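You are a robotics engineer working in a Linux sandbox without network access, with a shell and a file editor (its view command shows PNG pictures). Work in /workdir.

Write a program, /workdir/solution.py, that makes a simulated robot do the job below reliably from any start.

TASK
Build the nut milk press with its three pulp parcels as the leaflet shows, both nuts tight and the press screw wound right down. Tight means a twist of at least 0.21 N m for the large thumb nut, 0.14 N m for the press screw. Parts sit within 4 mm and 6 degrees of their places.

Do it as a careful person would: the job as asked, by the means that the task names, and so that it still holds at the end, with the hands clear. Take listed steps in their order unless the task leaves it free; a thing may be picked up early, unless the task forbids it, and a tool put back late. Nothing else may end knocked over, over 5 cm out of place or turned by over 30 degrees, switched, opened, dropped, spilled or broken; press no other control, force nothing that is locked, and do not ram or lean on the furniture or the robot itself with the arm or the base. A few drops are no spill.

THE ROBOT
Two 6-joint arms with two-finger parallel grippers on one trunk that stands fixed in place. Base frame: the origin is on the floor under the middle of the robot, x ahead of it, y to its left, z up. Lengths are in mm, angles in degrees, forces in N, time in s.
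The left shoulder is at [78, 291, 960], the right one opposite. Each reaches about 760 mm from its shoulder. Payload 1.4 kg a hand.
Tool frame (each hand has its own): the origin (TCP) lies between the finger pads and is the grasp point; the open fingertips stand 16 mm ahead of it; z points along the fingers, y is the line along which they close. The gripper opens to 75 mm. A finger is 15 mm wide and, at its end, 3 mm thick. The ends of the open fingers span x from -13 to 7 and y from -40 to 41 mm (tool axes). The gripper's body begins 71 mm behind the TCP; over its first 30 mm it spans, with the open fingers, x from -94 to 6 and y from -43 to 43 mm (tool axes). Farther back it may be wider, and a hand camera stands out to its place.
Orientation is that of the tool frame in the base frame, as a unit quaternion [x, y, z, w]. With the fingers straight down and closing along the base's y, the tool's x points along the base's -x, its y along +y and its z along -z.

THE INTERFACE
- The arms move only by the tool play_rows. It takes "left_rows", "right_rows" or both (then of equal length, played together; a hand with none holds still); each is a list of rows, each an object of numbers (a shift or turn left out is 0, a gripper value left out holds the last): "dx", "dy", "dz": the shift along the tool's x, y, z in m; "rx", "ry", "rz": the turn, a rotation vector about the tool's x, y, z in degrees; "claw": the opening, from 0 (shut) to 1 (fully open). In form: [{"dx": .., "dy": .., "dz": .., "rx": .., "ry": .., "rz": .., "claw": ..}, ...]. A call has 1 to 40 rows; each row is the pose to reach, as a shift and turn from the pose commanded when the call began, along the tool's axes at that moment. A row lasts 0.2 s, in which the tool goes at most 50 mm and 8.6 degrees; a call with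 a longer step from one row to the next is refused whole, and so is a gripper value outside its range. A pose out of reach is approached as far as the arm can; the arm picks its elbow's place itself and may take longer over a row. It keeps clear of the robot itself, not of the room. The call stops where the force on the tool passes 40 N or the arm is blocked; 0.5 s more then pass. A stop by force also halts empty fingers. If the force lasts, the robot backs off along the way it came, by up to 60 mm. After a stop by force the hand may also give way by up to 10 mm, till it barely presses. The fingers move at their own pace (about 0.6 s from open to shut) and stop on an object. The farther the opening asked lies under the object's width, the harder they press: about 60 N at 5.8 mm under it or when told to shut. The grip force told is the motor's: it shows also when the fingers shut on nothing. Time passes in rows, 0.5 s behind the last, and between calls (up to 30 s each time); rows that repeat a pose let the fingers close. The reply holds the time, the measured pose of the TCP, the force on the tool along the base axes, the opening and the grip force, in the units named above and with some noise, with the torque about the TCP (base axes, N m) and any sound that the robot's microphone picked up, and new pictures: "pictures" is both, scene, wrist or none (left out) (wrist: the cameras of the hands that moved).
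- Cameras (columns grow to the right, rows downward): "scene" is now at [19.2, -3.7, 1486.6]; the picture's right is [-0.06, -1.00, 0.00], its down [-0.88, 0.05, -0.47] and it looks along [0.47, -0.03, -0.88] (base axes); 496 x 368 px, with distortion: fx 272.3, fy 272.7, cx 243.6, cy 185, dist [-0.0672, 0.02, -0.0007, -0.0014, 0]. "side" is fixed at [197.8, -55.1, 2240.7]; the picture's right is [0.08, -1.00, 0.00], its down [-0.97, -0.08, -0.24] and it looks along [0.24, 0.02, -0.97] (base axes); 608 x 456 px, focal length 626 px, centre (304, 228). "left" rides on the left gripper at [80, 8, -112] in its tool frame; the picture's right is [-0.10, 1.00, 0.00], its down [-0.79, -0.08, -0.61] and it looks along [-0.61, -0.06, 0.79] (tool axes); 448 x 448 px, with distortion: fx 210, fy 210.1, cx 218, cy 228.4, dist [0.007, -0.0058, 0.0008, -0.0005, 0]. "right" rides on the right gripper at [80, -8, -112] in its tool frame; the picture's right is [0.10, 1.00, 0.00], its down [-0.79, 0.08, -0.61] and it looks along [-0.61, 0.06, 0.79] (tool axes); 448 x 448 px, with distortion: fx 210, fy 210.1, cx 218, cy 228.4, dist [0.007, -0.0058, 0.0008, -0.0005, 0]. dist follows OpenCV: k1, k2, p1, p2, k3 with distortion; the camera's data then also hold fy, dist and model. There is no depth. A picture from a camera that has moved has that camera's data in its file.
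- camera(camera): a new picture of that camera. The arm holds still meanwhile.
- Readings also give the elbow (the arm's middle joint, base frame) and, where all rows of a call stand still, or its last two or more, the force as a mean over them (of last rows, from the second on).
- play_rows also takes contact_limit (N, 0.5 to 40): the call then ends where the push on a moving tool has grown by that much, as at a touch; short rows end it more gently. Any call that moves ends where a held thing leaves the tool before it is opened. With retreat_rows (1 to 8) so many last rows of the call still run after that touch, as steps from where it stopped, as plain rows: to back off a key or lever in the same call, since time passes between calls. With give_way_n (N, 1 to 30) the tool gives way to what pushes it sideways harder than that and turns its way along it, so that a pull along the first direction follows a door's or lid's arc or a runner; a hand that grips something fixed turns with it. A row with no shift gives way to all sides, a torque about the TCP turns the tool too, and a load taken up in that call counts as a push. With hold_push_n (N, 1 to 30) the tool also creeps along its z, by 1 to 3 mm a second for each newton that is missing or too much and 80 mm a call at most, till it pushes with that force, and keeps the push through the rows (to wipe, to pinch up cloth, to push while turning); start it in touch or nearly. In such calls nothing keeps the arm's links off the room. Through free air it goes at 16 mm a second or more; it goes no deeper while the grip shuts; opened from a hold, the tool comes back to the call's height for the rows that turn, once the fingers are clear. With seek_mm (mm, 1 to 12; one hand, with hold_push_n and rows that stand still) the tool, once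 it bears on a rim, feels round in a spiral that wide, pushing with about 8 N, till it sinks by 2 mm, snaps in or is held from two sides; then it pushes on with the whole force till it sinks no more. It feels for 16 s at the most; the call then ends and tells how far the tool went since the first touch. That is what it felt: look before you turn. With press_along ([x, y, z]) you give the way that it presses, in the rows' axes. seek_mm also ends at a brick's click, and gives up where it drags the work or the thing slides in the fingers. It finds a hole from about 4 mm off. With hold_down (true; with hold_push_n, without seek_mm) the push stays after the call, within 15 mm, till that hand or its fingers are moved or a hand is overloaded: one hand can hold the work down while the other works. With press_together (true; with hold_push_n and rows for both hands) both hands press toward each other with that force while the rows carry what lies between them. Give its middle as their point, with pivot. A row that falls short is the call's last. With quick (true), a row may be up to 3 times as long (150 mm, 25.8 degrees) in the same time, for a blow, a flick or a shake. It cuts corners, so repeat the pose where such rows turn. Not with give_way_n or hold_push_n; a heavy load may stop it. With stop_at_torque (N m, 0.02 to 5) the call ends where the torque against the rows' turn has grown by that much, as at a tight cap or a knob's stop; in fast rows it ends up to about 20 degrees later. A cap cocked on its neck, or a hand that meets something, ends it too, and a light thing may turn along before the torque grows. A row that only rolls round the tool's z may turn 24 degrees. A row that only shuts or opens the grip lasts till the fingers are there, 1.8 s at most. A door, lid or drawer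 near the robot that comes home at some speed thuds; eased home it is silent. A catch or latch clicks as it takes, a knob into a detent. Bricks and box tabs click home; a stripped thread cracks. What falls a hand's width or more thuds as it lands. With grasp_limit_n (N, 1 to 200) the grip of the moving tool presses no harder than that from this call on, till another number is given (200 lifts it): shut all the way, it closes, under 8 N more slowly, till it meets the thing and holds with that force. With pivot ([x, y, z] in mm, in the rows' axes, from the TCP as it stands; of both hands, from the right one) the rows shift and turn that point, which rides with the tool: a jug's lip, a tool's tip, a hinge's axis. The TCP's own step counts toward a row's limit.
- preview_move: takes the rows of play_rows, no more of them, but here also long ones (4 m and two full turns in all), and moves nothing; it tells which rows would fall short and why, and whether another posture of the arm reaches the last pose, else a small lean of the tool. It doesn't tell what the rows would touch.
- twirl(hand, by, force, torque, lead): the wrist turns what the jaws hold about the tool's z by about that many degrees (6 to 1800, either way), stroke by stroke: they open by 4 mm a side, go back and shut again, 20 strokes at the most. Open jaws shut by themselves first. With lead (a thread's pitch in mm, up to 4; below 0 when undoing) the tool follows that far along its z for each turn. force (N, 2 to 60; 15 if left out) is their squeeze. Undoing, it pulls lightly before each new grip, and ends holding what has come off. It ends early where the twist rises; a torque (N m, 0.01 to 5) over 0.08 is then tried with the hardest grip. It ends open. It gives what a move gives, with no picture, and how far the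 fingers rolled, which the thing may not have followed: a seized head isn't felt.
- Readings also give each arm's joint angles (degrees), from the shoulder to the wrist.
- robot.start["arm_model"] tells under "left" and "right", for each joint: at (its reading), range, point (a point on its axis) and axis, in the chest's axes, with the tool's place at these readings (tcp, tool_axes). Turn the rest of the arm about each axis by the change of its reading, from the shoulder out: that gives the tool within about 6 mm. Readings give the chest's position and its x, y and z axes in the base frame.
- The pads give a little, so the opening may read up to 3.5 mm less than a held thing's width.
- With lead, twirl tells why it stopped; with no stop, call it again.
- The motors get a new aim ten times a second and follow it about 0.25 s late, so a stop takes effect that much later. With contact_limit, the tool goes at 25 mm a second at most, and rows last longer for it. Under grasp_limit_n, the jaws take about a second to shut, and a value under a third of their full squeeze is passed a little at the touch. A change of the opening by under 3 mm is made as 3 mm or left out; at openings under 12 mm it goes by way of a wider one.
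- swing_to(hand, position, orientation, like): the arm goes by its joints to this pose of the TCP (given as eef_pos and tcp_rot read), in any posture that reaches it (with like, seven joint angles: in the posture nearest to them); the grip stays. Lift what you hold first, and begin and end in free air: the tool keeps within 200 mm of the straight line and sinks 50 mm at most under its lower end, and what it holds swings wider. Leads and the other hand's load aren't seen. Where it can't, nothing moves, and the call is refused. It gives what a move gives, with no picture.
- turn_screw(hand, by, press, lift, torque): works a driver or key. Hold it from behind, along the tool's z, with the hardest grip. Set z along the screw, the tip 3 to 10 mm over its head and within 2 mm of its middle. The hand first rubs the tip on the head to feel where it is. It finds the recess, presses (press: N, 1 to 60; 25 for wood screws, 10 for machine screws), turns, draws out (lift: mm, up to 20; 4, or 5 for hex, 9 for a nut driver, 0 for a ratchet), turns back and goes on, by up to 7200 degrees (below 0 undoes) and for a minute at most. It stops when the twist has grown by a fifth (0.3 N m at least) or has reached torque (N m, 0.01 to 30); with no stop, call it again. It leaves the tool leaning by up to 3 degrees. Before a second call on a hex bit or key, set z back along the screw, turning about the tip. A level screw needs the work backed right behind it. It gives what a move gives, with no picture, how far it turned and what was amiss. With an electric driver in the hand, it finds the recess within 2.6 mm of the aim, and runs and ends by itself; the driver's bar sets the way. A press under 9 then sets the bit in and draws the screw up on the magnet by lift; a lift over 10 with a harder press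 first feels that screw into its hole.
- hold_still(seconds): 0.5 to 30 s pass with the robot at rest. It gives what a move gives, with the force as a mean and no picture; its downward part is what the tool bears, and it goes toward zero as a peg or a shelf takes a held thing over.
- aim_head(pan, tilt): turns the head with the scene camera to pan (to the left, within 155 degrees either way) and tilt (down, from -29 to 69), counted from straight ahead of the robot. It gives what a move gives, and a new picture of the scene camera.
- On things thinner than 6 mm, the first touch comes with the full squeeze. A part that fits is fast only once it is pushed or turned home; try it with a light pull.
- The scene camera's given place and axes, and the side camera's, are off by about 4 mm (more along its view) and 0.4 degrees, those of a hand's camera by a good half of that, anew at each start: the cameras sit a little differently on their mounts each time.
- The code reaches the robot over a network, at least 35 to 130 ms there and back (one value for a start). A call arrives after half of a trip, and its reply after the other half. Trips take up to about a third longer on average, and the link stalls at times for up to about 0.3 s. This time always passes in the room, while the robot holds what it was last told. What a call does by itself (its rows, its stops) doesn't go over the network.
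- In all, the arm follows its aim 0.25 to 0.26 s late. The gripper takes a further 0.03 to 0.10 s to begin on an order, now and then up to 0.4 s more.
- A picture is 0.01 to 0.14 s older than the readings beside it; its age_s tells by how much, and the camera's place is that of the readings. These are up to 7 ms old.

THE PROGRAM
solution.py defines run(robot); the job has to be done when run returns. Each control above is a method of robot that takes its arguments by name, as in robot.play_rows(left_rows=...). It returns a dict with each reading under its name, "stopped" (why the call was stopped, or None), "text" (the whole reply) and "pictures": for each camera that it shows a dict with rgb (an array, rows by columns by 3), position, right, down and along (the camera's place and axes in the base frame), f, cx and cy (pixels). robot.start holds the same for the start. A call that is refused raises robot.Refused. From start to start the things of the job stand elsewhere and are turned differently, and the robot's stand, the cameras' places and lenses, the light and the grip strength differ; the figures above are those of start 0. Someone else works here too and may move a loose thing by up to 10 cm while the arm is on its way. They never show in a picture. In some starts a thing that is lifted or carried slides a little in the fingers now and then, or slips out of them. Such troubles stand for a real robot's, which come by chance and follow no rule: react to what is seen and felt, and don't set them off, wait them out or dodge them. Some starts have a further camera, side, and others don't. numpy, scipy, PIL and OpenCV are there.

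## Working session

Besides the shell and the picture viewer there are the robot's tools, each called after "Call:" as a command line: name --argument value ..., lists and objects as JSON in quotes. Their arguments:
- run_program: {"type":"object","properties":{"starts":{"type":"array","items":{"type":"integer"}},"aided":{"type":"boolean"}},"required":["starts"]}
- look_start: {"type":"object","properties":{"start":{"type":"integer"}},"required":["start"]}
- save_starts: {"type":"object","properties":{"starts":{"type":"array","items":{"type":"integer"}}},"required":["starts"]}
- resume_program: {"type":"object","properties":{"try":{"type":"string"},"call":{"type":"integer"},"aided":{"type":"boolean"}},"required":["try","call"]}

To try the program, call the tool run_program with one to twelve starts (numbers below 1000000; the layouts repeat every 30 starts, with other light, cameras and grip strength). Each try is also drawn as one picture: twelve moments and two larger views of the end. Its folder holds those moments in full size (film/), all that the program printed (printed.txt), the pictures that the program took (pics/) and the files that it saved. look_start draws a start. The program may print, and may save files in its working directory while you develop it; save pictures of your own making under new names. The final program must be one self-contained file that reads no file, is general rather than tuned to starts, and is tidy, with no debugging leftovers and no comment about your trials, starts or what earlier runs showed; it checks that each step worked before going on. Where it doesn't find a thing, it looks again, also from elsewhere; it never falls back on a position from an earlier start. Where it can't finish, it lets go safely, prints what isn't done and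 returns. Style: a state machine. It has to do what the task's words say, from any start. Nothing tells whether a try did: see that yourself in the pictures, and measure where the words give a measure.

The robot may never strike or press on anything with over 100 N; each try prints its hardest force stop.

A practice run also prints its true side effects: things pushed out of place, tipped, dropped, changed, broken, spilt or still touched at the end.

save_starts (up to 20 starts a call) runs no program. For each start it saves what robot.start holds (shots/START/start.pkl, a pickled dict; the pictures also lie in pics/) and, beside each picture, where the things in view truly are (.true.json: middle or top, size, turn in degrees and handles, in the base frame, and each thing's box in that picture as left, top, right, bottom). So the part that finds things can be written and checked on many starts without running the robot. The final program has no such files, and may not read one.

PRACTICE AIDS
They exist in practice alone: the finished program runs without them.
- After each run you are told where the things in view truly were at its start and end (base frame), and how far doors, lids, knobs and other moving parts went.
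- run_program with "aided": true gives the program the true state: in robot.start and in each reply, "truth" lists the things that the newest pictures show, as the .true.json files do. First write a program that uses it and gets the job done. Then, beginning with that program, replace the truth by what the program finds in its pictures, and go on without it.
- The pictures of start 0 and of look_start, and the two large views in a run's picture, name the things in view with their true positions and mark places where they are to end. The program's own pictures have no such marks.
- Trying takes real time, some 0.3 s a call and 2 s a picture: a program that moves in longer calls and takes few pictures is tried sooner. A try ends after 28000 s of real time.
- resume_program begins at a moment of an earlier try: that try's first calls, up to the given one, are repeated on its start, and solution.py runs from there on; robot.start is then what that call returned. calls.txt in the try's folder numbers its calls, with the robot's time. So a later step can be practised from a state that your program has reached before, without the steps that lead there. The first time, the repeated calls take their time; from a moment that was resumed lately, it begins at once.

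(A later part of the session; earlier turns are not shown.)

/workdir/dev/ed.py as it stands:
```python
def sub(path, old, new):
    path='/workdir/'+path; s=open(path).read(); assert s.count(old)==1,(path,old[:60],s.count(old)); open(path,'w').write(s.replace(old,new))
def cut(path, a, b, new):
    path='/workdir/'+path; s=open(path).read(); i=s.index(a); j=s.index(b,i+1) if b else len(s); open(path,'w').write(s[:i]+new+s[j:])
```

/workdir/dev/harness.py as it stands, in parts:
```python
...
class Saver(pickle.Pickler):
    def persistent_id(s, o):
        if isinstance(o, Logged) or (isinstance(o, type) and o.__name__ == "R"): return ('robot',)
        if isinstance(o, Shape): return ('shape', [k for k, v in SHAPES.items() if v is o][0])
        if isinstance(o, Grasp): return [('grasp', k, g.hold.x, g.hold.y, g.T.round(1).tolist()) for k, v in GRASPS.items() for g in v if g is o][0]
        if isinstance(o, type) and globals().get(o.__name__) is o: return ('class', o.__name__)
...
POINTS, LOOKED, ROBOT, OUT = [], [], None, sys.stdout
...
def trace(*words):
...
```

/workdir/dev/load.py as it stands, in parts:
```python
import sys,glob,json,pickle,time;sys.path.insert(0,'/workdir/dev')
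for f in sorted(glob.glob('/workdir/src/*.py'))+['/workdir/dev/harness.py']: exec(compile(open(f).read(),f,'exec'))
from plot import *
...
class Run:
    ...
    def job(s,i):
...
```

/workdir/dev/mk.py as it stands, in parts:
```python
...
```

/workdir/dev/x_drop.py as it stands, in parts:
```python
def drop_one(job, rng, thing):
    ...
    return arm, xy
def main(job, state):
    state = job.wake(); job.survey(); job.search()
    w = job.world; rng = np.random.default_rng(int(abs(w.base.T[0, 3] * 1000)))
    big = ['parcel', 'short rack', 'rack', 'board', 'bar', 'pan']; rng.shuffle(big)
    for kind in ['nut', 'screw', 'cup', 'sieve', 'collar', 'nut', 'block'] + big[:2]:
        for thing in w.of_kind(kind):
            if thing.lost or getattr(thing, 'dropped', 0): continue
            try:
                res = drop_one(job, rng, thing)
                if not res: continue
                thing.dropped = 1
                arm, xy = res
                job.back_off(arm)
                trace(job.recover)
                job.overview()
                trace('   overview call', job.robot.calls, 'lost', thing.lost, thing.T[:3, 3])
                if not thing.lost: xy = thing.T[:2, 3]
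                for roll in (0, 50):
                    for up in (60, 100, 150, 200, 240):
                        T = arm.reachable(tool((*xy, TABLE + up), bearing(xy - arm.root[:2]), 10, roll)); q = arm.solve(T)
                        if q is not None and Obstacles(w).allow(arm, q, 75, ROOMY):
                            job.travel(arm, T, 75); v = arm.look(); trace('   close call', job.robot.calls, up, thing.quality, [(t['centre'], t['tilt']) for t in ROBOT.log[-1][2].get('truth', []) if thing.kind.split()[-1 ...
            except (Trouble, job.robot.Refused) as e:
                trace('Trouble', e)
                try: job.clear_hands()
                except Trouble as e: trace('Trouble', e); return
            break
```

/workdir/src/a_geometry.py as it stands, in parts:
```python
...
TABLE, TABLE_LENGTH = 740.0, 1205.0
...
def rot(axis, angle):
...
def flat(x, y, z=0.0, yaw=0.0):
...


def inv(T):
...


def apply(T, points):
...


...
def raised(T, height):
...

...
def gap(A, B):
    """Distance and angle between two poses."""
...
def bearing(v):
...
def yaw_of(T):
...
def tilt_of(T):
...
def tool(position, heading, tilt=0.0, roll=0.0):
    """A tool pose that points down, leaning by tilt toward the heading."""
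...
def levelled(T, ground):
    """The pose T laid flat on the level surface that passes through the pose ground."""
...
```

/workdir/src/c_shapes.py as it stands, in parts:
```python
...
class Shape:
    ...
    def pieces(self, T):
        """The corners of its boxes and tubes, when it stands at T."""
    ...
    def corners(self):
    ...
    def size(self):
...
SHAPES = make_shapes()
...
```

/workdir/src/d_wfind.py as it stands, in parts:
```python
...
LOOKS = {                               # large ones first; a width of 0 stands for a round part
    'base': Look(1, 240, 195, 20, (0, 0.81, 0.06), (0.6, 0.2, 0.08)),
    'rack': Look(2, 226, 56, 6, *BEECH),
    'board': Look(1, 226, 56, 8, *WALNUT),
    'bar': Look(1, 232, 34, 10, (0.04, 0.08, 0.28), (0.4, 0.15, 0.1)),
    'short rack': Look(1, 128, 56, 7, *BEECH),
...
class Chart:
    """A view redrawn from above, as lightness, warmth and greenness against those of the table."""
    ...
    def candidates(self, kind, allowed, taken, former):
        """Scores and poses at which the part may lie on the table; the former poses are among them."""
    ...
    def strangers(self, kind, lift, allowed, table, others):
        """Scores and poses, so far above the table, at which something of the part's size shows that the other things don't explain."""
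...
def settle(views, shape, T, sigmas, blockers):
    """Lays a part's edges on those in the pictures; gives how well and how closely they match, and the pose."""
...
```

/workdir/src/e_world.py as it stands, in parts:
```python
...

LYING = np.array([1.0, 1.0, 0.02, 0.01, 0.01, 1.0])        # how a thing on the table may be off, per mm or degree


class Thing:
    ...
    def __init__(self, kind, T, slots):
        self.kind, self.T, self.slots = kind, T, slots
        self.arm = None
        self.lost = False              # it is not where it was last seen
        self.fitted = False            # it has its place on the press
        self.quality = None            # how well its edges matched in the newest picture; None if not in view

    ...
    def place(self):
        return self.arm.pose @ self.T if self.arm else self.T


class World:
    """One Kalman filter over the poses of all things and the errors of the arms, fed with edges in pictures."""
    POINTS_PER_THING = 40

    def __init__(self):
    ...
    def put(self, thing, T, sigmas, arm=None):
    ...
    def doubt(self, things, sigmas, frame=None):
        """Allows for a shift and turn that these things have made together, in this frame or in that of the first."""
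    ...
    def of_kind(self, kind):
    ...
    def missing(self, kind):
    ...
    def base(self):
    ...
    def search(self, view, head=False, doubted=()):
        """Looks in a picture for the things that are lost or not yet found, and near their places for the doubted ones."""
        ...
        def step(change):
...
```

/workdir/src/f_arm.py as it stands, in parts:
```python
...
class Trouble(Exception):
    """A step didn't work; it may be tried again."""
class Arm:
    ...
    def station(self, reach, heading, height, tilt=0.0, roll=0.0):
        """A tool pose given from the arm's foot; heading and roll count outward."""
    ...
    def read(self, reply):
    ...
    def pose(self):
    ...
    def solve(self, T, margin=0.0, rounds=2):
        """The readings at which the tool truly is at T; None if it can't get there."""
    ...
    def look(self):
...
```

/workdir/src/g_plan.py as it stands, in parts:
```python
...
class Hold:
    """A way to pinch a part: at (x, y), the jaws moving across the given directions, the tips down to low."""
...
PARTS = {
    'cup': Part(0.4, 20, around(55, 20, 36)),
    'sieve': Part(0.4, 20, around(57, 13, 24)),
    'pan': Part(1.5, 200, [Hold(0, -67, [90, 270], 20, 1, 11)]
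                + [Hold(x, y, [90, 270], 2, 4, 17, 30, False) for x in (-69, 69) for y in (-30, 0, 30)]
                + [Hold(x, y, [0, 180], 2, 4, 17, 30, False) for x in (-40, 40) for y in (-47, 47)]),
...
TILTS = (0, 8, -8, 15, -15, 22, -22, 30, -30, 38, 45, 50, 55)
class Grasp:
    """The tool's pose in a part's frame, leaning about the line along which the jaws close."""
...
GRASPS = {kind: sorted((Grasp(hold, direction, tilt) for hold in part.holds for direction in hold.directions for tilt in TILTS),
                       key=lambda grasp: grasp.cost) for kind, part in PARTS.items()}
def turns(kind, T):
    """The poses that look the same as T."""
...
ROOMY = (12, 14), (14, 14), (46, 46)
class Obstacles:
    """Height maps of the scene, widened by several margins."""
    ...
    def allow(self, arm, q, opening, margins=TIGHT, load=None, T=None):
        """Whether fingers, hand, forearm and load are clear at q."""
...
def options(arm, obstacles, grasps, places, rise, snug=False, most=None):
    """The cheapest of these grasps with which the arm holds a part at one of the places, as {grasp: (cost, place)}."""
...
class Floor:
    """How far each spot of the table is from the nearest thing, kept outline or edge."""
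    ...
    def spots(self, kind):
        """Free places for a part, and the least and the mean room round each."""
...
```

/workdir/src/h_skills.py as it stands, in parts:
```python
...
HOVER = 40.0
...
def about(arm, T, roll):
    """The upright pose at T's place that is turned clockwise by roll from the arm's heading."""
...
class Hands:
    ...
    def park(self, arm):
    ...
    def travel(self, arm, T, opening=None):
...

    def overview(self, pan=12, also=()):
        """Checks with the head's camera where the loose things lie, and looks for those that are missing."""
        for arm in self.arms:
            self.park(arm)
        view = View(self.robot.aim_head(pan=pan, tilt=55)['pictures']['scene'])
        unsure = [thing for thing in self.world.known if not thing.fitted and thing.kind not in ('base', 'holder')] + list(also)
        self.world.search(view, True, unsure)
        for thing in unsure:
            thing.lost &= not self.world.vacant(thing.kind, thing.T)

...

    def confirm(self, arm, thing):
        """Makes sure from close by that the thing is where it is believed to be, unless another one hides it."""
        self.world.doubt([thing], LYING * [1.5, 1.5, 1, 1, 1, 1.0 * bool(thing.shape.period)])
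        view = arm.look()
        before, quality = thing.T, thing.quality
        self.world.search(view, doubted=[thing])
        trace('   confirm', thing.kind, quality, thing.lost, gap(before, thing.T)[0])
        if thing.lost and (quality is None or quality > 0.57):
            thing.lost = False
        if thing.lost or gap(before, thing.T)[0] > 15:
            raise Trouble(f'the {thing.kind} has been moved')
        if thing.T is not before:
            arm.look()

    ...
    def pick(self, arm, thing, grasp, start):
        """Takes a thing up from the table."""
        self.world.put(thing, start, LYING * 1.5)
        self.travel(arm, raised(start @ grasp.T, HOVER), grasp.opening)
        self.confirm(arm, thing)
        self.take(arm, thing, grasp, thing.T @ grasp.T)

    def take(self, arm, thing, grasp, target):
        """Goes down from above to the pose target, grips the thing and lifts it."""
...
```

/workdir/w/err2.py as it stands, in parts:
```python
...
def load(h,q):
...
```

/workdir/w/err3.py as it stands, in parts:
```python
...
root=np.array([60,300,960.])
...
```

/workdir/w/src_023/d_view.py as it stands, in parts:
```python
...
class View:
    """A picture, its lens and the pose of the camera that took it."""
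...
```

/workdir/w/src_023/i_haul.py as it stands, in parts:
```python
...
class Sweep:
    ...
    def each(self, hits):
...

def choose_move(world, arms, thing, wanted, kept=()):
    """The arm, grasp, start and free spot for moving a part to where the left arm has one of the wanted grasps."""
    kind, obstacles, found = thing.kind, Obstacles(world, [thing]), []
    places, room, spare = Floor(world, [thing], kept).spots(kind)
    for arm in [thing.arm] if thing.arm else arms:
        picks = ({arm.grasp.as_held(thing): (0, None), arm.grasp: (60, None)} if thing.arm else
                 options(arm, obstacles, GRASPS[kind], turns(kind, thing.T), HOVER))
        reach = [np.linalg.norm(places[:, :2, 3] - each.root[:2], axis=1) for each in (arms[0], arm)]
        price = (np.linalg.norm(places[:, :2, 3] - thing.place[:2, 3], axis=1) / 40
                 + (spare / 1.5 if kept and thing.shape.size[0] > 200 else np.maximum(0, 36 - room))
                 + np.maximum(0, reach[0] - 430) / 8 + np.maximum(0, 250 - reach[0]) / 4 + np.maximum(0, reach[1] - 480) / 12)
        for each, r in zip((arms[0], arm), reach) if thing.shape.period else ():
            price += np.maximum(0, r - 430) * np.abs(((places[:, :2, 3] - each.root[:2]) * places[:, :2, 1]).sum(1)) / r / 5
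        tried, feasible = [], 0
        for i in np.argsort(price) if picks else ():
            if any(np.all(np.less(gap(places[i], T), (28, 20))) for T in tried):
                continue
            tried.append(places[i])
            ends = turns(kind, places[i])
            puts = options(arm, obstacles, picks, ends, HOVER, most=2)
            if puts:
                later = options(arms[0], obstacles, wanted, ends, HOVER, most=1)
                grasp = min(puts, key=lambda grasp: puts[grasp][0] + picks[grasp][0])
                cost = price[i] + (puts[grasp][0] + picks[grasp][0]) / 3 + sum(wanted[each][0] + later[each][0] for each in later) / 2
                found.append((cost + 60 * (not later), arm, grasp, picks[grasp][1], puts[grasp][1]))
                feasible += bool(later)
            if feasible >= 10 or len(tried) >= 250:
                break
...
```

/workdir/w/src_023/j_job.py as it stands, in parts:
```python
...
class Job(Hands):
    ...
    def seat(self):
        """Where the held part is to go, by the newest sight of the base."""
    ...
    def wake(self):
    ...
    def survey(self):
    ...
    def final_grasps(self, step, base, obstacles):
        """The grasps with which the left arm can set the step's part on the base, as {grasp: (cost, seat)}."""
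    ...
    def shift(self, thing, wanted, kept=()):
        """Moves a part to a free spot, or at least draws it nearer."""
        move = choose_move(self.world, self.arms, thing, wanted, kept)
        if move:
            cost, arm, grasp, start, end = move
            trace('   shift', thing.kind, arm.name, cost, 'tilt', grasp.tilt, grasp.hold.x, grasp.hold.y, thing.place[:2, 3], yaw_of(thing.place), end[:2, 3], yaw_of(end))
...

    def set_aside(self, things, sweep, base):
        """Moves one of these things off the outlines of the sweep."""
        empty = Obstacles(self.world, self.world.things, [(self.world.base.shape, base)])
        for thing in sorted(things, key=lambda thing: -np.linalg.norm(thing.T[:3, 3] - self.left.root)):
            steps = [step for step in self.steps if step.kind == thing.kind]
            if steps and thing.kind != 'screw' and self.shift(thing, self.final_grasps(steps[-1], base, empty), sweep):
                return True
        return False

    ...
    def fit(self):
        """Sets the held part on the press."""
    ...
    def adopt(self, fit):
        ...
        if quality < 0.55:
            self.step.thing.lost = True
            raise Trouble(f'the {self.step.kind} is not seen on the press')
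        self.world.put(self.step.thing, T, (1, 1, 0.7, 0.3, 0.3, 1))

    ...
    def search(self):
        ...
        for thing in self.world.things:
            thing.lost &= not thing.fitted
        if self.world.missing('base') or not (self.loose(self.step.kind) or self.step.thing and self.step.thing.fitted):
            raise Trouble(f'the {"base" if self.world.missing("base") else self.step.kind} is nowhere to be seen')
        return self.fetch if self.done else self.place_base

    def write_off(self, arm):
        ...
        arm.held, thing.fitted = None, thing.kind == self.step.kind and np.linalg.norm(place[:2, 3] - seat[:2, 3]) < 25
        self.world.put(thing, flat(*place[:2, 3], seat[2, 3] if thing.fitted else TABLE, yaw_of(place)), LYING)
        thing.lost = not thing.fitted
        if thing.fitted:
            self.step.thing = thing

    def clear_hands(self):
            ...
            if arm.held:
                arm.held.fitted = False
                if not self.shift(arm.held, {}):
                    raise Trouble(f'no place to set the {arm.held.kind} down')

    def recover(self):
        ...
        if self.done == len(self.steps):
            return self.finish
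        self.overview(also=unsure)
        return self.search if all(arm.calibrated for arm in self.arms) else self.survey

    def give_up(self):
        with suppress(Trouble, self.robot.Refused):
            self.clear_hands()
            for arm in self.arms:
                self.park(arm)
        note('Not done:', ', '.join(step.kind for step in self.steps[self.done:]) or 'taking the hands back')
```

```bash
cd /workdir; export OMP_NUM_THREADS=1 OPENBLAS_NUM_THREADS=1
cat > src/i_litter.py <<'E'


# ------------------------------------------------------------------ parts that have fallen

# The angles from upright, other than none, at which a round part comes to rest.
RESTS = {'nut': (38, 90, 180), 'screw': (65, 180), 'cup': (86, 180), 'sieve': (80, 180), 'collar': (90,), 'block': (90,)}
LEANS = [rot('x', across) @ rot('y', along) for across in (0, 8, -8, 16, -16, 26, -26) for along in (0, 4, -4, 8, -8, 14, -14, 22, -22)]


def lowered(obstacles, kind, R, point, eye):
    """The pose, turned by R, in which a part that is seen at this point bears on what lies under it."""
    shape, middle = SHAPES[kind], R @ (0, 0, LOOKS[kind].height)
    body = shape.body @ R.T - middle
    heights = TABLE - body[:, 2].min() - shape.skin + np.r_[0:40:2, 40:220:6]
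    places = eye + np.outer((heights - eye[2]) / (point - eye)[2], point - eye)
    points = places[:, None] + body
    room = (points[..., 2] - obstacles.heights(points.reshape(-1, 3), 0).reshape(len(places), -1)).min(1)
    return pose(R, places[np.argmax(room > -shape.skin - 1)] - middle)


def resting_poses(obstacles, kind, T, eye):
    """The poses in which a part may have come to rest that is seen as if it stood at T."""
    point, poses = apply(T, np.array([0, 0, LOOKS[kind].height])), []
    for yaw in {'pan': (0, 180), 'screw': (0, 30)}.get(kind, (0,)):
        R = T[:3, :3] @ rot('z', yaw)
        leaning = [lowered(obstacles, kind, R @ lean, point, eye) for lean in LEANS[:1 if kind == 'screw' else None]]
        leaning.sort(key=lambda U: apply(U, SHAPES[kind].corners.mean(0))[2])
        poses += leaning[:4] + [pose(R, eye + (point - eye) * (eye[2] - TABLE - LOOKS[kind].height) / (eye - point)[2] - (0, 0, LOOKS[kind].height))]
    return poses + [lowered(obstacles, kind, rot('z', yaw) @ rot('y', angle) @ rot('z', 30), point, eye)
                    for angle in RESTS.get(kind, ()) for yaw in range(0, 360 if angle < 180 else 60, 30)]


def support(obstacles, shape, T):
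    """How likely it is that a part stays at T: it neither hangs in the air nor is sunk in the table."""
    body = apply(T, shape.body)
    off = max(TABLE - shape.skin - body[:, 2].min(), (body[:, 2] - obstacles.heights(body, 3)).min(), 1.5) - 1.5
    return np.exp(-(off / 6) ** 2)


def find_fallen(world, views, kind, spot):
    """Fits a lost part in all ways in which it may lie near this spot; gives merits and poses."""
    shape, obstacles, found = SHAPES[kind], Obstacles(world), []
    blockers = [(other.shape, other.place) for other in world.known]
    near = (np.linalg.norm(Chart.GRID - spot[:2], axis=1) < 170).reshape(Chart.CELLS)
    for view, other in zip(views, views[::-1]):
        chart, eye = Chart(view, world.table), view.T[:3, 3]
        for score, T in chart.strangers(kind, spot[2] - TABLE, near, world.table, world.known)[:3] if chart.usable else ():
            fits = [settle([view, other], shape, start, LOOSE * (1, 1, 1, 1 + 2 * (30 < tilt_of(start) < 150), 1, 1), blockers)
                    for start in resting_poses(obstacles, kind, T, eye)]
            found.append(max(((score * (closeness * support(obstacles, shape, T)) ** 2, T) for _, closeness, T in fits), key=lambda fit: fit[0]))
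    return found


def sideways_grasps(thing):
    """The frame that lies level along an overturned round part, and the grasps whose jaws close across that."""
    usual = PARTS[thing.kind].holds[0]
    level = flat(*apply(thing.T, np.array([0, 0, (usual.low + usual.high) / 2])), bearing(thing.T[:2, 2]))
    depth = min(7, level[2, 3] - apply(thing.T, thing.shape.corners)[:, 2].min() - 0.5)
    grasps = [Grasp(Hold(0, 0, [direction], usual.width, -depth, depth), direction, tilt) for tilt in TILTS for direction in (0, 180)]
    for grasp in grasps:
        grasp.T = inv(thing.T) @ level @ grasp.T
    return level, grasps


def choose_righting(world, arms, thing, wanted):
    """A move that stands an overturned round part up, or turns it toward that, or else brings it to a better place."""
    level, grasps = sideways_grasps(thing)
    lean = tilt_of(thing.T)
    for angle in [angle for angle in (0, 5 if thing.kind == 'screw' else 18, 100, 112) if angle < lean - 20] + [lean]:
        rest = pose(rot('y', angle - lean), 0) @ inv(level) @ thing.T
        rest = raised(rest, -apply(rest, thing.shape.corners)[:, 2].min())
        move = choose_move(world, arms, thing, wanted if angle < 20 else {}, (), (grasps, turns(thing.kind, thing.T) if lean > 165 else [thing.T]), rest)
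        if move:
            return move
E
cat > /tmp/e.py <<'E'
exec(open('/workdir/dev/ed.py').read())
sub('src/e_world.py','''per mm or degree
''','''per mm or degree
LOOSE = np.array([3.0, 3, 3, 4, 4, 3])                     # how one that lies anyhow may be off
''')
sub('src/e_world.py','''        self.fitted = False ''','''        self.fallen = False            # it may have come to lie in any way
        self.fitted = False ''')
sub('src/e_world.py','''        return self.arm.pose @ self.T if self.arm else self.T
''','''        return self.arm.pose @ self.T if self.arm else self.T

    @property
    def askew(self):
        """It is loose, but doesn't stand level on the table."""
        return not (self.arm or self.fitted) and (tilt_of(self.T) > max(2, 360 / self.shape.size[0]) or self.T[2, 3] > TABLE + 3.5)
''')
sub('src/i_haul.py','''def choose_move(world, arms, thing, wanted, kept=()):
    """The arm, grasp, start and free spot for moving a part to where the left arm has one of the wanted grasps."""
    kind, obstacles, found = thing.kind, Obstacles(world, [thing]), []
''','''def choose_move(world, arms, thing, wanted, kept=(), ways=None, rest=np.eye(4)):
    """The arm, grasp, start and free spot for moving a part to where the left arm has one of the wanted grasps.

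    ways are the grasps and poses by which it may be taken, and rest is how it is to lie there."""
    kind, obstacles, found = thing.kind, Obstacles(world, [thing]), []
''')
sub('src/i_haul.py','''options(arm, obstacles, GRASPS[kind], turns(kind, thing.T), HOVER))
        reach''','''options(arm, obstacles, *(ways or (GRASPS[kind], turns(kind, thing.T))), HOVER))
        reach''')
sub('src/i_haul.py','''            puts = options(arm, obstacles, picks, ends, HOVER, most=2)''','''            puts = options(arm, obstacles, picks, [T @ rest for T in ends], HOVER, most=2)''')
sub('src/i_haul.py','''feasible += bool(later)''','''feasible += bool(later or not wanted)''')
sub('src/h_skills.py','''    def overview(self, pan=12, also=()):
        """Checks with the head's camera where the loose things lie, and looks for those that are missing."""
        for arm in self.arms:
            self.park(arm)
        view = View(self.robot.aim_head(pan=pan, tilt=55)['pictures']['scene'])
        unsure = [thing for thing in self.world.known if not thing.fitted and thing.kind not in ('base', 'holder')] + list(also)
''','''    def head_view(self, pan=12):
        for arm in self.arms:
            self.park(arm)
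        return View(self.robot.aim_head(pan=pan, tilt=55)['pictures']['scene'])

    def overview(self, pan=12, also=()):
        """Checks with the head's camera where the loose things lie, and looks for those that are missing."""
        view = self.head_view(pan)
        unsure = [thing for thing in self.world.known if not (thing.fitted or thing.askew or thing.kind in ('base', 'holder'))] + list(also)
''')
sub('src/h_skills.py','''    def confirm(self, arm, thing):
        """Makes sure from close by that the thing is where it is believed to be, unless another one hides it."""
        self.world.doubt([thing], LYING * [1.5, 1.5, 1, 1, 1, 1.0 * bool(thing.shape.period)])
        view = arm.look()
        before, quality = thing.T, thing.quality
        self.world.search(view, doubted=[thing])
''','''    def look_over(self, spot, turn):
        """Takes pictures of a spot from two sides."""
        arm, obstacles, views = min(self.arms, key=lambda arm: np.linalg.norm(spot - arm.root)), Obstacles(self.world), []
        for roll in (turn - 45, turn + 45):
            poses = (tool(spot, bearing(spot - arm.root), tilt, roll) @ flat(0, 0, -back) for back in (130, 180, 240, 300) for tilt in (10, 25, 40, 0, 55))
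            T = next((T for T in poses if (q := arm.solve(T, 2)) is not None and obstacles.allow(arm, q, 75, ROOMY)), None)
            if T is not None:
                self.travel(arm, T, 75)
                views.append(arm.look())
        return views

    def spots_to_search(self, thing):
        """Where a lost thing was last, and then where the head's camera shows something like it."""
        yield thing.T[:3, 3]
        chart, table = Chart(self.head_view(), self.world.table), self.world.table
        for _, T in chart.strangers(thing.kind, 0, table, table, self.world.known)[:4] if chart.usable else ():
            yield T[:3, 3]

    def locate(self, thing, turn):
        """Looks for a part that may lie anyhow. It counts as lost if nothing fits."""
        thing.lost, merit, T = True, 0.07, None
        for spot in self.spots_to_search(thing):
            merit, T = max([(merit, T)] + find_fallen(self.world, self.look_over(spot, turn), thing.kind, spot), key=lambda fit: fit[0])
            trace('   sought', thing.kind, 'call', self.robot.calls, spot, merit, T is not None and (T[:3, 3].round(1), round(tilt_of(T), 1)))
            if merit > 0.2:
                break
        if T is not None:
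            self.world.put(thing, T, LOOSE / 2)
            if not thing.askew:
                self.world.move(thing, levelled(T, flat(0, 0, TABLE)), 2)

    def confirm(self, arm, thing):
        """Makes sure from close by that the thing is where it is believed to be, unless another one hides it."""
        self.world.doubt([thing], LYING * [1.5, 1.5, 1, 1, 1, 1.0 * bool(thing.shape.period)])
        view = arm.look()
        before, quality = thing.T, thing.quality
        self.world.search(view, doubted=[] if thing.askew else [thing])
''')
sub('src/h_skills.py','''        self.world.put(thing, start, LYING * 1.5)
        self.travel(arm, raised(start @ grasp.T, HOVER), grasp.opening)
        self.confirm(arm, thing)
        self.take(arm, thing, grasp, thing.T @ grasp.T)
''','''        self.world.put(thing, start, LOOSE / 2 if thing.askew else LYING * 1.5)
        self.travel(arm, raised(start @ grasp.T, HOVER), grasp.opening)
        self.confirm(arm, thing)
        thing.fallen = True
        self.take(arm, thing, grasp, thing.T @ grasp.T)
        thing.fallen = False
''')
sub('src/j_job.py','''        move = choose_move(self.world, self.arms, thing, wanted, kept)
        if move:
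''','''        if thing.askew and thing.kind in RESTS and tilt_of(thing.T) > 45:
            move = choose_righting(self.world, self.arms, thing, wanted)
        else:
            move = choose_move(self.world, self.arms, thing, wanted, kept)
        if move:
''')
sub('src/j_job.py','''    def set_aside(self, things, sweep, base):
        """Moves one of these things off the outlines of the sweep."""
        empty = Obstacles(self.world, self.world.things, [(self.world.base.shape, base)])
        for thing in sorted(things, key=lambda thing: -np.linalg.norm(thing.T[:3, 3] - self.left.root)):
            steps = [step for step in self.steps if step.kind == thing.kind]
            if steps and thing.kind != 'screw' and self.shift(thing, self.final_grasps(steps[-1], base, empty), sweep):
''','''    def later_grasps(self, kind, base):
        """The grasps that will serve for such a part when its turn comes."""
        empty = Obstacles(self.world, self.world.things, [(self.world.base.shape, base)])
        return self.final_grasps([step for step in self.steps if step.kind == kind][-1], base, empty)

    def set_aside(self, things, sweep, base):
        """Moves one of these things off the outlines of the sweep."""
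        for thing in sorted(things, key=lambda thing: -np.linalg.norm(thing.T[:3, 3] - self.left.root)):
            if thing.kind not in ('screw', 'holder') and self.shift(thing, self.later_grasps(thing.kind, base), sweep):
''')
sub('src/j_job.py','''            thing.lost &= not thing.fitted
''','''            thing.lost &= not thing.fitted
            thing.fallen = thing.lost and thing.kind in PARTS
''')
sub('src/j_job.py','''        self.world.put(thing, flat(*place[:2, 3], seat[2, 3] if thing.fitted else TABLE, yaw_of(place)), LYING)
        thing.lost = not thing.fitted
''','''        self.world.put(thing, flat(*place[:2, 3], seat[2, 3] if thing.fitted else TABLE, yaw_of(place)), LYING)
        thing.lost = thing.fallen = not thing.fitted
''')
sub('src/j_job.py','''                arm.held.fitted = False
''','''                arm.held.fitted = False
''')
sub('src/j_job.py','''            return self.finish
        self.overview(also=unsure)
        return self.search if all(arm.calibrated for arm in self.arms) else self.survey
''','''            return self.finish
        if any(thing.fallen for thing in self.world.things):
            return self.salvage
        self.overview(also=unsure)
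        return self.search if all(arm.calibrated for arm in self.arms) else self.survey

    def salvage(self):
        """Finds out how a fallen part lies, and moves it unless it stands level on the table."""
        thing = next(thing for thing in self.world.things if thing.fallen)
        thing.fallen = thing.fitted = False
        self.locate(thing, 20 * (self.troubles % 3 - 1))
        if not thing.lost and thing.askew:
            thing.fallen = self.shift(thing, self.later_grasps(thing.kind, self.world.base.T))
        self.errand = None
        return self.recover
''')
sub('src/j_job.py','''            self.step.thing.lost = True
''','''            self.step.thing.lost = self.step.thing.fallen = True
''')
E
python /tmp/e.py; grep -n "in_the_way" -A12 src/i_haul.py | head -60
```

```text
143:    def in_the_way(self, steps):
144-        return self.sweep.touched([T for _, T in steps])
145-
146-    def clear_part(self, steps, tolerated):
147-        """The steps up to the first that meets a thing which isn't tolerated."""
148:        return steps and steps[:min([n for thing, n in self.in_the_way(steps).items() if thing not in tolerated], default=None)]
149-
150-
151-def first_leg(steps):
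152-    """The poses up to the first change of post."""
153-    return [T for _, T in takewhile(lambda step: step[0] == steps[0][0], steps)]
154-
155-
156-def post_grip(arm, point, height, tilt):
157-    return tool((point.real, point.imag, TABLE + height), bearing((point.real, point.imag) - arm.root[:2]), tilt)
158-
159-
160-def choose_post_grip(world, arm, post, poses):
```

```bash
cd /workdir; export OMP_NUM_THREADS=1 OPENBLAS_NUM_THREADS=1
cat > /tmp/e.py <<'E'
exec(open('/workdir/dev/ed.py').read())
cut('src/i_litter.py','def find_fallen','def sideways_grasps','''def find_fallen(world, views, thing, spot):
    """Fits a lost part in all ways in which it may lie near this spot; gives merits and poses."""
    kind, shape, obstacles, found = thing.kind, thing.shape, Obstacles(world), []
    blockers = [(other.shape, other.place) for other in world.known]
    taken = [piece for other in world.known for piece in other.shape.pieces(other.place)]
    near = (np.linalg.norm(Chart.GRID - spot[:2], axis=1) < 170).reshape(Chart.CELLS)
    for view, other in zip(views, views[::-1]):
        chart, eye = Chart(view, world.table), view.T[:3, 3]
        if not chart.usable:
            continue
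        plain = max(chart.candidates(kind, near & world.table, taken, [levelled(thing.T, flat(0, 0, TABLE))]), key=lambda each: each[0])
        for score, T in chart.strangers(kind, spot[2] - TABLE, near, world.table, world.known)[:3] + [plain]:
            fits = [settle([view, other], shape, start, LOOSE * (1, 1, 1, 1 + 2 * (30 < tilt_of(start) < 150), 1, 1), blockers)
                    for start in resting_poses(obstacles, kind, T, eye)]
            found += [(score * (closeness * support(obstacles, shape, T)) ** 2, T) for _, closeness, T in fits]
    return found


''')
sub('src/i_litter.py','''        poses += leaning[:4] + [pose(R, eye + (point - eye) * (eye[2] - TABLE - LOOKS[kind].height) / (eye - point)[2] - (0, 0, LOOKS[kind].height))]
''','''        poses += leaning[:4] + [pose(R, T[:3, 3])]
''')
cut('src/h_skills.py','    def locate(','    def confirm(','''    def locate(self, thing, turn, least):
        """Looks for a part that may lie anyhow. It stays lost unless a fit has at least this merit."""
        thing.lost, merit, T = True, least, None
        for spot in self.spots_to_search(thing):
            found = find_fallen(self.world, self.look_over(spot, turn), thing, spot)
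            merit, T = max([(merit, T)] + found, key=lambda fit: fit[0])
            trace('   sought', thing.kind, 'call', self.robot.calls, spot, [(round(m, 2), U[:3, 3].round(1), round(tilt_of(U), 1)) for m, U in sorted(found, key=lambda fit: -fit[0])[:1]])
            if merit > 0.2:
                break
        if T is not None and not (thing.fitted and gap(T, thing.T)[0] < 8):
            thing.fitted = False
            self.world.put(thing, T, LOOSE / 2)
            if not thing.askew:
                self.world.move(thing, levelled(T, flat(0, 0, TABLE)), 2)

''')
sub('src/h_skills.py','''        self.confirm(arm, thing)
        thing.fallen = True
''','''        thing.fallen = True
        self.confirm(arm, thing)
''')
sub('src/j_job.py','''        thing.fallen = thing.fitted = False
        self.locate(thing, 20 * (self.troubles % 3 - 1))
''','''        thing.fallen = False
        self.locate(thing, 20 * (self.troubles % 3 - 1), 0.17 if self.troubles < 2 else 0.07)
''')
sub('src/j_job.py','''self.step.thing.lost = self.step.thing.fallen = True''','''self.step.thing.lost, self.step.thing.fallen = True, self.troubles > 0''')
sub('src/j_job.py','''            thing.fallen = thing.lost and thing.kind in PARTS
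''','''            thing.fallen = thing.lost and thing.kind in PARTS
            if thing.fallen and self.troubles < 3:
                raise Trouble(f'the {thing.kind} does not lie on the table')
''')
E
python /tmp/e.py
cat > dev/x_drop2.py <<'E'
E
python - <<'E'
s=open('/workdir/dev/x_drop.py').read()
i=s.index('def main(')
new='''def truth_of(thing):
    for entry in ROBOT.log[::-1][:3]:
        t=[(np.int32(t['centre']).tolist(), t['tilt']) for t in entry[2].get('truth', []) if thing.kind.split()[-1] in t['name']]
        if t: return t
def main(job, state):
    state = job.wake(); job.survey(); job.search()
    w = job.world; rng = np.random.default_rng(int(abs(w.base.T[0, 3] * 1000)))
    big = ['parcel', 'short rack', 'rack', 'board', 'bar', 'pan']; rng.shuffle(big)
    small = ['nut', 'cup', 'sieve', 'collar', 'block', 'nut']; rng.shuffle(small)
    for kind in [big[0], small[0], 'screw', big[1], small[1], big[2], small[2]]:
        for thing in w.of_kind(kind):
            if thing.lost or thing.askew or getattr(thing, 'dropped', 0): continue
            try:
                res = drop_one(job, rng, thing)
            except (Trouble, job.robot.Refused) as e:
                trace('Trouble in drop', e); res = True
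            if not res: continue
            thing.dropped = 1
            job.troubles, job.errand, state, c0 = 1, None, job.recover, job.robot.calls
            for n in range(30):
                trace(state)
                try: state = state()
                except (Trouble, job.robot.Refused) as e:
                    trace('Trouble', e); job.troubles += 1; state = job.recover
                if state in (job.fetch, job.place_base) or job.troubles > 5: break
            trace('RESULT', kind, 'lost' if thing.lost else 'askew' if thing.askew else 'ok', 'states', n, 'troubles', job.troubles, 'calls', c0, job.robot.calls, thing.T[:3, 3], tilt_of(thing.T), truth_of(thing), [t.kind for t in w.things if t.lost])
            if any(arm.held for arm in job.arms) or any(t.lost for t in w.things): return
            break
'''
open('/workdir/dev/x_drop2.py','w').write(s[:i]+new)
p='/workdir/dev/harness.py'; s=open(p).read()
s=s.replace("""if isinstance(o, Grasp): return [('grasp', k, g.hold.x, g.hold.y, g.T.round(1).tolist()) for k, v in GRASPS.items() for g in v if g is o][0]""","""if isinstance(o, Grasp): return next((('grasp', k, g.hold.x, g.hold.y, g.T.round(1).tolist()) for k, v in GRASPS.items() for g in v if g is o), None)""")
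open(p,'w').write(s)
E
python dev/mk.py dev/x_drop2.py; python dev/lint.py | grep -v "undefined trace"; sed -n 1,60p dev/load.py
```

```text
unknown step tolist 1050
unused: ['Job', 'wake']
import sys,glob,json,pickle,time;sys.path.insert(0,'/workdir/dev')
for f in sorted(glob.glob('/workdir/src/*.py'))+['/workdir/dev/harness.py']: exec(compile(open(f).read(),f,'exec'))
from plot import *
np.set_printoptions(precision=2,suppress=True,linewidth=200)
KIND={'press base':'base','catch cup':'cup','brass sieve':'sieve','drip pan':'pan','short drain rack':'short rack','pulp parcel':'parcel','long press rack':'rack','pressing board':'board','red thrust block':'block','green cross bar':'bar','steel collar':'collar','large thumb nut':'nut'}
def truth(s):
    th={}
    for f in glob.glob(f'/workdir/shots/{s%30}/pics/*.true.json'):
        for t in json.load(open(f))['things']: th[(t['name'],tuple(t['centre']))]=t
    return [(KIND[t['name']],flat(*t['centre'][:2],TABLE,t['yaw'])@flat(0,18*(t['name']=='drip pan'))) for t in th.values()]
def bright(rgb,z=2,gain=.7): return cv2.resize((255*(rgb/255.)**gain).astype(np.uint8),None,fx=z,fy=z,interpolation=cv2.INTER_CUBIC)
def overlay(view,items,z=2,gain=.7):
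    im=bright(view.rgb,z,gain)
    e=cv2.resize(view.free,None,fx=z,fy=z,interpolation=0);im[(cv2.dilate(e,np.ones((2,2)))>e)]=(0,0,255)
    for sh,T in items:
        ed=Edges(view,sh,T,items)
        for p in view.pixels(apply(T,ed.points)): cv2.circle(im,tuple(np.round(((p+.5)*z-.5)*16).astype(int)),int(6*z),(0,255,255),-1,cv2.LINE_AA,4)
    return im
class Run:
    def __init__(s,name):
        s.dir=glob.glob(f'/workdir/runs/{name}*')[0]; d=pickle.load(open(s.dir+'/log.pkl','rb')); s.log=d['log']; s.points=d['points']; s.sent=d.get('sent'); s.looked={l[0]:l for l in d['looked']}; s.calls={e[3]:e for e in s.log[1:]}
    def job(s,i):
        class R: Refused=KeyError
        return undump(s.points[i][2],R)
    def view(s,call):
        (c,p),=s.calls[call][2]['pictures'].items(); v=View(dict(p,rgb=cv2.imdecode(p['rgb'],1)))
        if call in s.looked:
            _,v.name,v.q,v.opening,v.T,v.mount,v.things=s.looked[call]
            v.blank([apply(inv(v.mount),p) for p in finger_pieces(v.opening)+[box_corners(b)+(0,0,6) for b in PALM]],2)
        return v
    def pics(s): return [c for c,e in s.calls.items() if e[2].get('pictures')]
    def show(s,call,z=1.4,over=True,crop=None):
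        v=s.view(call); im=overlay(v,[(SHAPES[t[0]],t[1]) for t in v.things],z) if over and call in s.looked else bright(v.rgb,z)
        if crop: im=np.ascontiguousarray(im[int(crop[1]*z):int(crop[3]*z),int(crop[0]*z):int(crop[2]*z)])
        cv2.putText(im,str(call),(4,16),0,.6,(255,255,0),2); return im
    def rows(s,a,b,arm='left'):
        for c in range(a,b+1):
            if c in s.calls and arm+'_eef_pos' in s.calls[c][2]:
                name,kw,rep,_=s.calls[c]; print(c,name,len(kw.get(arm+'_rows',[])),rep[arm+'_eef_pos'],[j for i,j in enumerate(rep[arm+'_joint angles']) if i!=2],rep[arm+'_force'],rep[arm+'_wrist_torque'],rep[arm+'_opening'],rep[arm+'_gripper_force'],rep['stopped'] or '')
def replay(r,upto=30):
    """The survey of a logged run, done anew."""
    class R: start=r.log[0][2]; Refused=KeyError
    J=Job(R); views={'left':[],'right':[]}
    for name,kw,rep,c in r.log[1:upto+1]:
        if name=='aim_head': J.world.search(r.view(c),head=True)
        elif name=='camera':
            arm=getattr(J,kw['camera']); v=r.view(c); v.free[2:-2,2:-2]=1; v.q,v.opening=arm.q,arm.opening; views[arm.name].append(v)
        else:
            for arm in J.arms: arm.read(rep)
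    for arm in (J.right,J.left):
        arm.find_mount(views[arm.name])
        for v in views[arm.name]: J.world.search(arm.take_in(v))
    return J
def ortho(view,T,z,xr,yr,k=4):
    xs,ys=np.arange(xr[0],xr[1],1/k),np.arange(yr[1],yr[0],-1/k); X,Y=np.meshgrid(xs,ys)
    uv=view.pixels(apply(T,np.c_[X.ravel(),Y.ravel(),np.full(X.size,z)])).reshape(*X.shape,2).astype(np.float32)
    im=cv2.remap(bright(view.rgb,1),uv[...,0],uv[...,1],cv2.INTER_CUBIC)
    for x in np.arange(np.ceil(xr[0]/10)*10,xr[1],10):
        for y in np.arange(np.ceil(yr[0]/10)*10,yr[1],10): cv2.circle(im,(int((x-xr[0])*k),int((yr[1]-y)*k)),2 if x==0 or y==0 else 1,(0,255,255),-1)
    return im
```

```bash
cd /workdir; export OMP_NUM_THREADS=1 OPENBLAS_NUM_THREADS=1
cat > dev/flipsim.py <<'E'
exec(open('/workdir/dev/load.py').read())
rng=np.random.default_rng(int(sys.argv[2]) if sys.argv[2:] else 0)
for name in ('024_start200','024_start203','024_start207'):
    r=Run(name)
    for kind,ang in [x.split(':') for x in sys.argv[1].split(',')]:
        J=r.job(0); w=J.world
        for t in w.things: t.lost=False
        th=w.of_kind(kind)[0]; ang=float(ang)
        places=Floor(w,[th]).spots(kind)[0]; places=[P for P in places if P[0,3]<560]; P=places[rng.integers(len(places))]
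        def lay(xy,yaw,ang):
            R=rot('z',yaw)@rot('y',ang)@rot('z',30); T=pose(R,(*xy,TABLE)); T[:2,3]-=(R@th.shape.corners.mean(0))[:2]; return raised(T,TABLE-apply(T,th.shape.corners)[:,2].min())
        th.T=lay(P[:2,3],rng.uniform(0,360),ang); line=f'{kind} {ang:.0f} at {P[:2,3].round()}:'
        for n in range(6):
            t0=time.time(); mv=choose_righting(w,J.arms,th,J.later_grasps(kind,w.base.T))
            if not mv: line+=f' NONE {time.time()-t0:.0f}s'; break
            c,arm,g,s,e=mv; a=tilt_of(e); line+=f' | {arm.name[0]} tool {180-tilt_of(s@g.T):.0f}>{180-tilt_of(e@g.T):.0f} to {a:.0f} {e[:2,3].round()} {time.time()-t0:.0f}s'
            if a<20: break
            rest=min(RESTS[kind],key=lambda x:abs(x-a)+(x>a+5)*20); th.T=lay(apply(e,th.shape.corners.mean(0))[:2],bearing(e[:2,2]),rest)
        print(line,flush=True)
E
timeout 550 python dev/flipsim.py screw:180,screw:65,nut:180,nut:90,cup:86,collar:90
```

```text
screw 180 at [508. 616.]: | l tool 22>58 to 100 [336. 570.] 9s | l tool 0>65 to 0 [368. 588.] 0s
screw 65 at [396. 616.]: | l tool 8>8 to 65 [339. 573.] 10s | l tool 0>65 to 0 [368. 588.] 0s
nut 180 at [214. 742.]: | l tool 30>50 to 100 [223. 677.] 9s | l tool 8>8 to 90 [223. 663.] 11s | l tool 8>8 to 90 [223. 649.] 11s | l tool 0>0 to 90 [223. 635.] 15s | l tool 0>0 to 90 [223. 621.] 15s | l tool 0>0 to 90 [223. 607.] 19s
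nut 90 at [ 214. -140.]: NONE 0s
cup 86 at [354.  70.]: | l tool 30>56 to 0 [354.  28.] 1s
collar 90 at [368. 504.]: | l tool 38>34 to 18 [396. 519.] 13s
screw 180 at [424. 630.]: | l tool 30>50 to 100 [336. 570.] 10s | l tool 0>65 to 0 [354. 602.] 0s
screw 65 at [536. 588.]: | l tool 22>22 to 65 [381. 517.] 11s | l tool 0>65 to 0 [382. 518.] 0s
nut 180 at [396. 504.]: | l tool 30>50 to 100 [389. 553.] 13s | l tool 0>0 to 90 [373. 541.] 16s | l tool 0>0 to 90 [361. 539.] 18s | l tool 0>0 to 90 [347. 525.] 16s | l tool 22>50 to 18 [394. 558.] 9s
nut 90 at [522. 574.]: | l tool 50>40 to 0 [410. 546.] 0s
cup 86 at [ 522. -364.]: | r tool 0>0 to 86 [320. -76.] 3s | l tool 30>56 to 0 [340. -56.] 2s
collar 90 at [340. -70.]: | r tool 38>34 to 18 [339. -41.] 22s
screw 180 at [326. 322.]: | l tool 30>50 to 100 [350. 514.] 8s | l tool 8>57 to 0 [382. 546.] 0s
screw 65 at [ 354. -182.]: | r tool 8>57 to 0 [382.  14.] 0s
nut 180 at [ 326. -294.]: | r tool 30>50 to 100 [375.   7.] 12s | r tool 0>0 to 90 [375.   7.] 27s | r tool 0>0 to 90 [375.   7.] 28s | r tool 0>0 to 90 [375.   7.] 29s | r tool 0>0 to 90 [375.   7.] 29s | r tool 0>0 to 90 [375.   7.] 28s
nut 90 at [ 340. -280.]: | r tool 50>40 to 0 [382.  14.] 1s
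cup 86 at [ 368. -308.]: | r tool 38>48 to 0 [ 354. -126.] 2s
```

```bash
cd /workdir; export OMP_NUM_THREADS=1 OPENBLAS_NUM_THREADS=1
cat > /tmp/t.py <<'E'
exec(open('/workdir/dev/load.py').read())
J=Run('024_start200').job(0); w=J.world
O=Obstacles(w,w.things)
for arm in J.arms:
  for tilt in (-34,-30,-22,-15,38,45,50,55,60,65):
    ok=[]
    for r in range(200,760,10):
        Ts=[arm.station(r,0,TABLE+18+h,tilt) for h in (0,40)]
        qs=[arm.solve(T,1.5) for T in Ts]
        if all(q is not None for q in qs): ok.append(r)
    print(arm.name,tilt,ok[:1],ok[-1:], ok and O.allow(arm,arm.solve(arm.station(ok[len(ok)//2],0,TABLE+18,tilt)),50))
E
python /tmp/t.py
```

```text
left -34 [200] [280] True
left -30 [200] [310] True
left -22 [200] [350] True
left -15 [200] [390] True
left 38 [290] [620] True
left 45 [320] [640] True
left 50 [340] [660] True
left 55 [350] [680] True
left 60 [370] [690] False
left 65 [380] [700] False
right -34 [200] [290] True
right -30 [200] [310] True
right -22 [200] [360] True
right -15 [200] [400] True
right 38 [300] [620] True
right 45 [320] [650] True
right 50 [340] [660] True
right 55 [350] [680] True
right 60 [370] [690] False
right 65 [380] [700] False
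```

```bash
cd /workdir; export OMP_NUM_THREADS=1 OPENBLAS_NUM_THREADS=1
cat > /tmp/e.py <<'E'
exec(open('/workdir/dev/ed.py').read())
sub('src/i_haul.py','''def choose_move(world, arms, thing, wanted, kept=(), ways=None, rest=np.eye(4)):
    """The arm, grasp, start and free spot for moving a part to where the left arm has one of the wanted grasps.

    ways are the grasps and poses by which it may be taken, and rest is how it is to lie there."""
''','''def choose_move(world, arms, thing, wanted, kept=()):
    """The arm, grasp, start and free spot for moving a part to where the left arm has one of the wanted grasps."""
''')
sub('src/i_haul.py','''options(arm, obstacles, *(ways or (GRASPS[kind], turns(kind, thing.T))), HOVER))''','''options(arm, obstacles, GRASPS[kind], turns(kind, thing.T), HOVER))''')
sub('src/i_haul.py','''[T @ rest for T in ends]''','''ends''')
cut('src/i_litter.py','def choose_righting',None,'''def choose_righting(world, arms, thing):
    """A move that stands an overturned round part up, or turns it toward that, or else lays it across the arm where there is room."""
    level, grasps = sideways_grasps(thing)
    lean, obstacles = tilt_of(thing.T), Obstacles(world, [thing])
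    places, room, _ = Floor(world, [thing]).spots(thing.kind)
    picks = {arm: options(arm, obstacles, grasps, turns(thing.kind, thing.T) if lean > 165 else [thing.T], HOVER) for arm in arms}
    for angle in [angle for angle in (0, 4 if thing.kind == 'screw' else 18, 97, 106) if angle < lean - 20] + [lean]:
        rest = pose(rot('y', angle - lean), 0) @ inv(level) @ thing.T
        rest = raised(rest, -apply(rest, thing.shape.corners)[:, 2].min())
        for arm in arms:
            price = np.abs(np.linalg.norm(places[:, :2, 3] - arm.root[:2], axis=1) - 350) / 2 - np.minimum(room, 130)
            price += 100 * (angle == lean) * (np.linalg.norm(places[:, :2, 3] - thing.T[:2, 3], axis=1) < 50)
            for place in places[np.argsort(price)[:160:4]]:
                ends = [about(arm, place, side * roll) @ rest for side in (-1, 1) for roll in ((90, 75, 105) if angle > 20 else range(0, 181, 30))]
                for grasp, (cost, end) in options(arm, obstacles, picks[arm], ends, HOVER, most=1).items():
                    return cost, arm, grasp, picks[arm][grasp][1], end
''')
sub('src/j_job.py','choose_righting(self.world, self.arms, thing, wanted)','choose_righting(self.world, self.arms, thing)')
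sub('dev/flipsim.py','choose_righting(w,J.arms,th,J.later_grasps(kind,w.base.T))','choose_righting(w,J.arms,th)')
E
python /tmp/e.py; timeout 550 python dev/flipsim.py screw:180,screw:65,nut:180,nut:90,cup:180,collar:90;  timeout 550 python dev/flipsim.py screw:180,screw:65,nut:180,nut:90,sieve:180,block:90 1
```

```text
screw 180 at [508. 616.]: | l tool 38>45 to 97 [326.  47.] 1s | l tool 0>65 to 0 [284.  28.] 0s
screw 65 at [396. 616.]: | l tool 8>8 to 65 [246.  11.] 1s | l tool 0>65 to 0 [284.  28.] 0s
nut 180 at [214. 742.]: | l tool 45>38 to 97 [279.  18.] 1s | l tool 0>0 to 90 [308. 669.] 2s | l tool 38>34 to 18 [273.  14.] 1s
nut 90 at [ 214. -140.]: NONE 0s
cup 180 at [354.  70.]: | l tool 30>53 to 97 [287.  36.] 2s | l tool 30>56 to 0 [270.  14.] 0s
collar 90 at [368. 504.]: | l tool 38>34 to 18 [271.  14.] 1s
screw 180 at [424. 630.]: | l tool 30>53 to 97 [445. 589.] 1s | l tool 0>65 to 0 [424. 630.] 0s
screw 65 at [536. 588.]: | l tool 22>22 to 65 [443. 593.] 1s | l tool 0>65 to 0 [424. 630.] 0s
nut 180 at [396. 504.]: | l tool 30>53 to 97 [429. 621.] 1s | l tool 0>0 to 90 [372. 522.] 2s | l tool 22>50 to 18 [422. 628.] 1s
nut 90 at [522. 574.]: | l tool 50>40 to 0 [424. 630.] 0s
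cup 180 at [ 522. -364.]: | r tool 30>53 to 97 [ 386. -362.] 1s | r tool 30>56 to 0 [ 396. -336.] 0s
collar 90 at [340. -70.]: | l tool 38>34 to 18 [424. 629.] 3s
screw 180 at [326. 322.]: | l tool 30>53 to 97 [387. 519.] 1s | l tool 0>65 to 0 [368. 560.] 0s
screw 65 at [ 354. -182.]: | r tool 0>65 to 0 [ 410. -294.] 0s
nut 180 at [ 326. -294.]: | l tool 45>38 to 97 [364. 569.] 1s | l tool 50>40 to 0 [368. 560.] 0s
nut 90 at [ 340. -280.]: | r tool 50>40 to 0 [ 410. -294.] 0s
cup 180 at [ 368. -308.]: | r tool 30>53 to 97 [ 403. -321.] 1s | r tool 30>56 to 0 [ 410. -294.] 0s
collar 90 at [ 410. -210.]: | r tool 0>0 to 90 [ 409. -298.] 1s | r tool 0>0 to 90 [ 366. -262.] 3s | l tool 45>45 to 90 [370. 556.] 3s | l tool 0>0 to 90 [336. 507.] 3s | l tool 0>0 to 90 [370. 556.] 4s | l tool 0>0 to 90 [342. 500.] 3s
screw 180 at [326. 658.]: | l tool 30>53 to 97 [311.  65.] 1s | l tool 0>65 to 0 [284.  28.] 0s
screw 65 at [340. 728.]: | l tool 45>45 to 65 [308.  62.] 0s | l tool 0>65 to 0 [284.  28.] 0s
nut 180 at [494. 560.]: | l tool 45>38 to 97 [279.  18.] 1s | l tool 0>0 to 90 [308. 669.] 2s | l tool 38>34 to 18 [273.  14.] 1s
nut 90 at [536. 728.]: NONE 0s
sieve 180 at [270. 630.]: | l tool 30>53 to 97 [282.  14.] 1s | l tool 30>50 to 0 [256. -14.] 0s
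block 90 at [494. 602.]: | l tool 55>35 to 0 [270.  14.] 0s
screw 180 at [326. 630.]: | l tool 30>53 to 97 [445. 589.] 1s | l tool 0>65 to 0 [424. 630.] 0s
screw 65 at [326.   0.]: | l tool 8>57 to 0 [424. 630.] 0s
nut 180 at [508. 616.]: | l tool 30>53 to 97 [429. 621.] 1s | l tool 0>0 to 90 [372. 522.] 2s | l tool 22>50 to 18 [422. 628.] 1s
nut 90 at [382. 574.]: | l tool 0>0 to 90 [431. 622.] 2s | l tool 0>0 to 90 [360. 538.] 2s | l tool 22>50 to 18 [422. 628.] 1s
sieve 180 at [354. 630.]: | l tool 30>53 to 97 [432. 614.] 1s | l tool 15>47 to 18 [419. 632.] 1s
block 90 at [ 410. -322.]: | r tool 50>40 to 0 [ 396. -336.] 0s
screw 180 at [508. 798.]: NONE 0s
screw 65 at [340. 266.]: | l tool 0>65 to 0 [368. 560.] 0s
nut 180 at [326. 308.]: | l tool 30>53 to 97 [360. 566.] 1s | l tool 22>50 to 18 [366. 558.] 2s
nut 90 at [354. 378.]: | l tool 22>50 to 18 [366. 558.] 1s
sieve 180 at [452. 742.]: | l tool 38>45 to 97 [357.  55.] 0s | l tool 8>54 to 18 [362.  71.] 1s
block 90 at [536. 798.]: NONE 0s
```

```bash
cd /workdir; export OMP_NUM_THREADS=1 OPENBLAS_NUM_THREADS=1
cat > /tmp/e.py <<'E'
exec(open('/workdir/dev/ed.py').read())
sub('src/i_litter.py','''    for angle in [angle for angle in (0, 4 if thing.kind == 'screw' else 18, 97, 106) if angle < lean - 20] + [lean]:''','''    upright = (0, 4) if thing.kind == 'screw' else (0, 15, 28)
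    for angle in [angle for angle in (*upright, 97, 106) if angle < lean - 20] + [lean]:''')
sub('src/i_litter.py','''((90, 75, 105) if angle > 20 else range(0, 181, 30))''','''(range(0, 181, 30) if angle in upright else (90, 75, 105))''')
sub('src/i_litter.py','upright = (0, 4)','standing = (0, 4)')
sub('src/i_litter.py','(*upright, 97','(*standing, 97')
sub('src/i_litter.py','angle in upright','angle in standing')
E
python /tmp/e.py; python dev/mk.py dev/x_drop2.py
```

```text
(no output)
```

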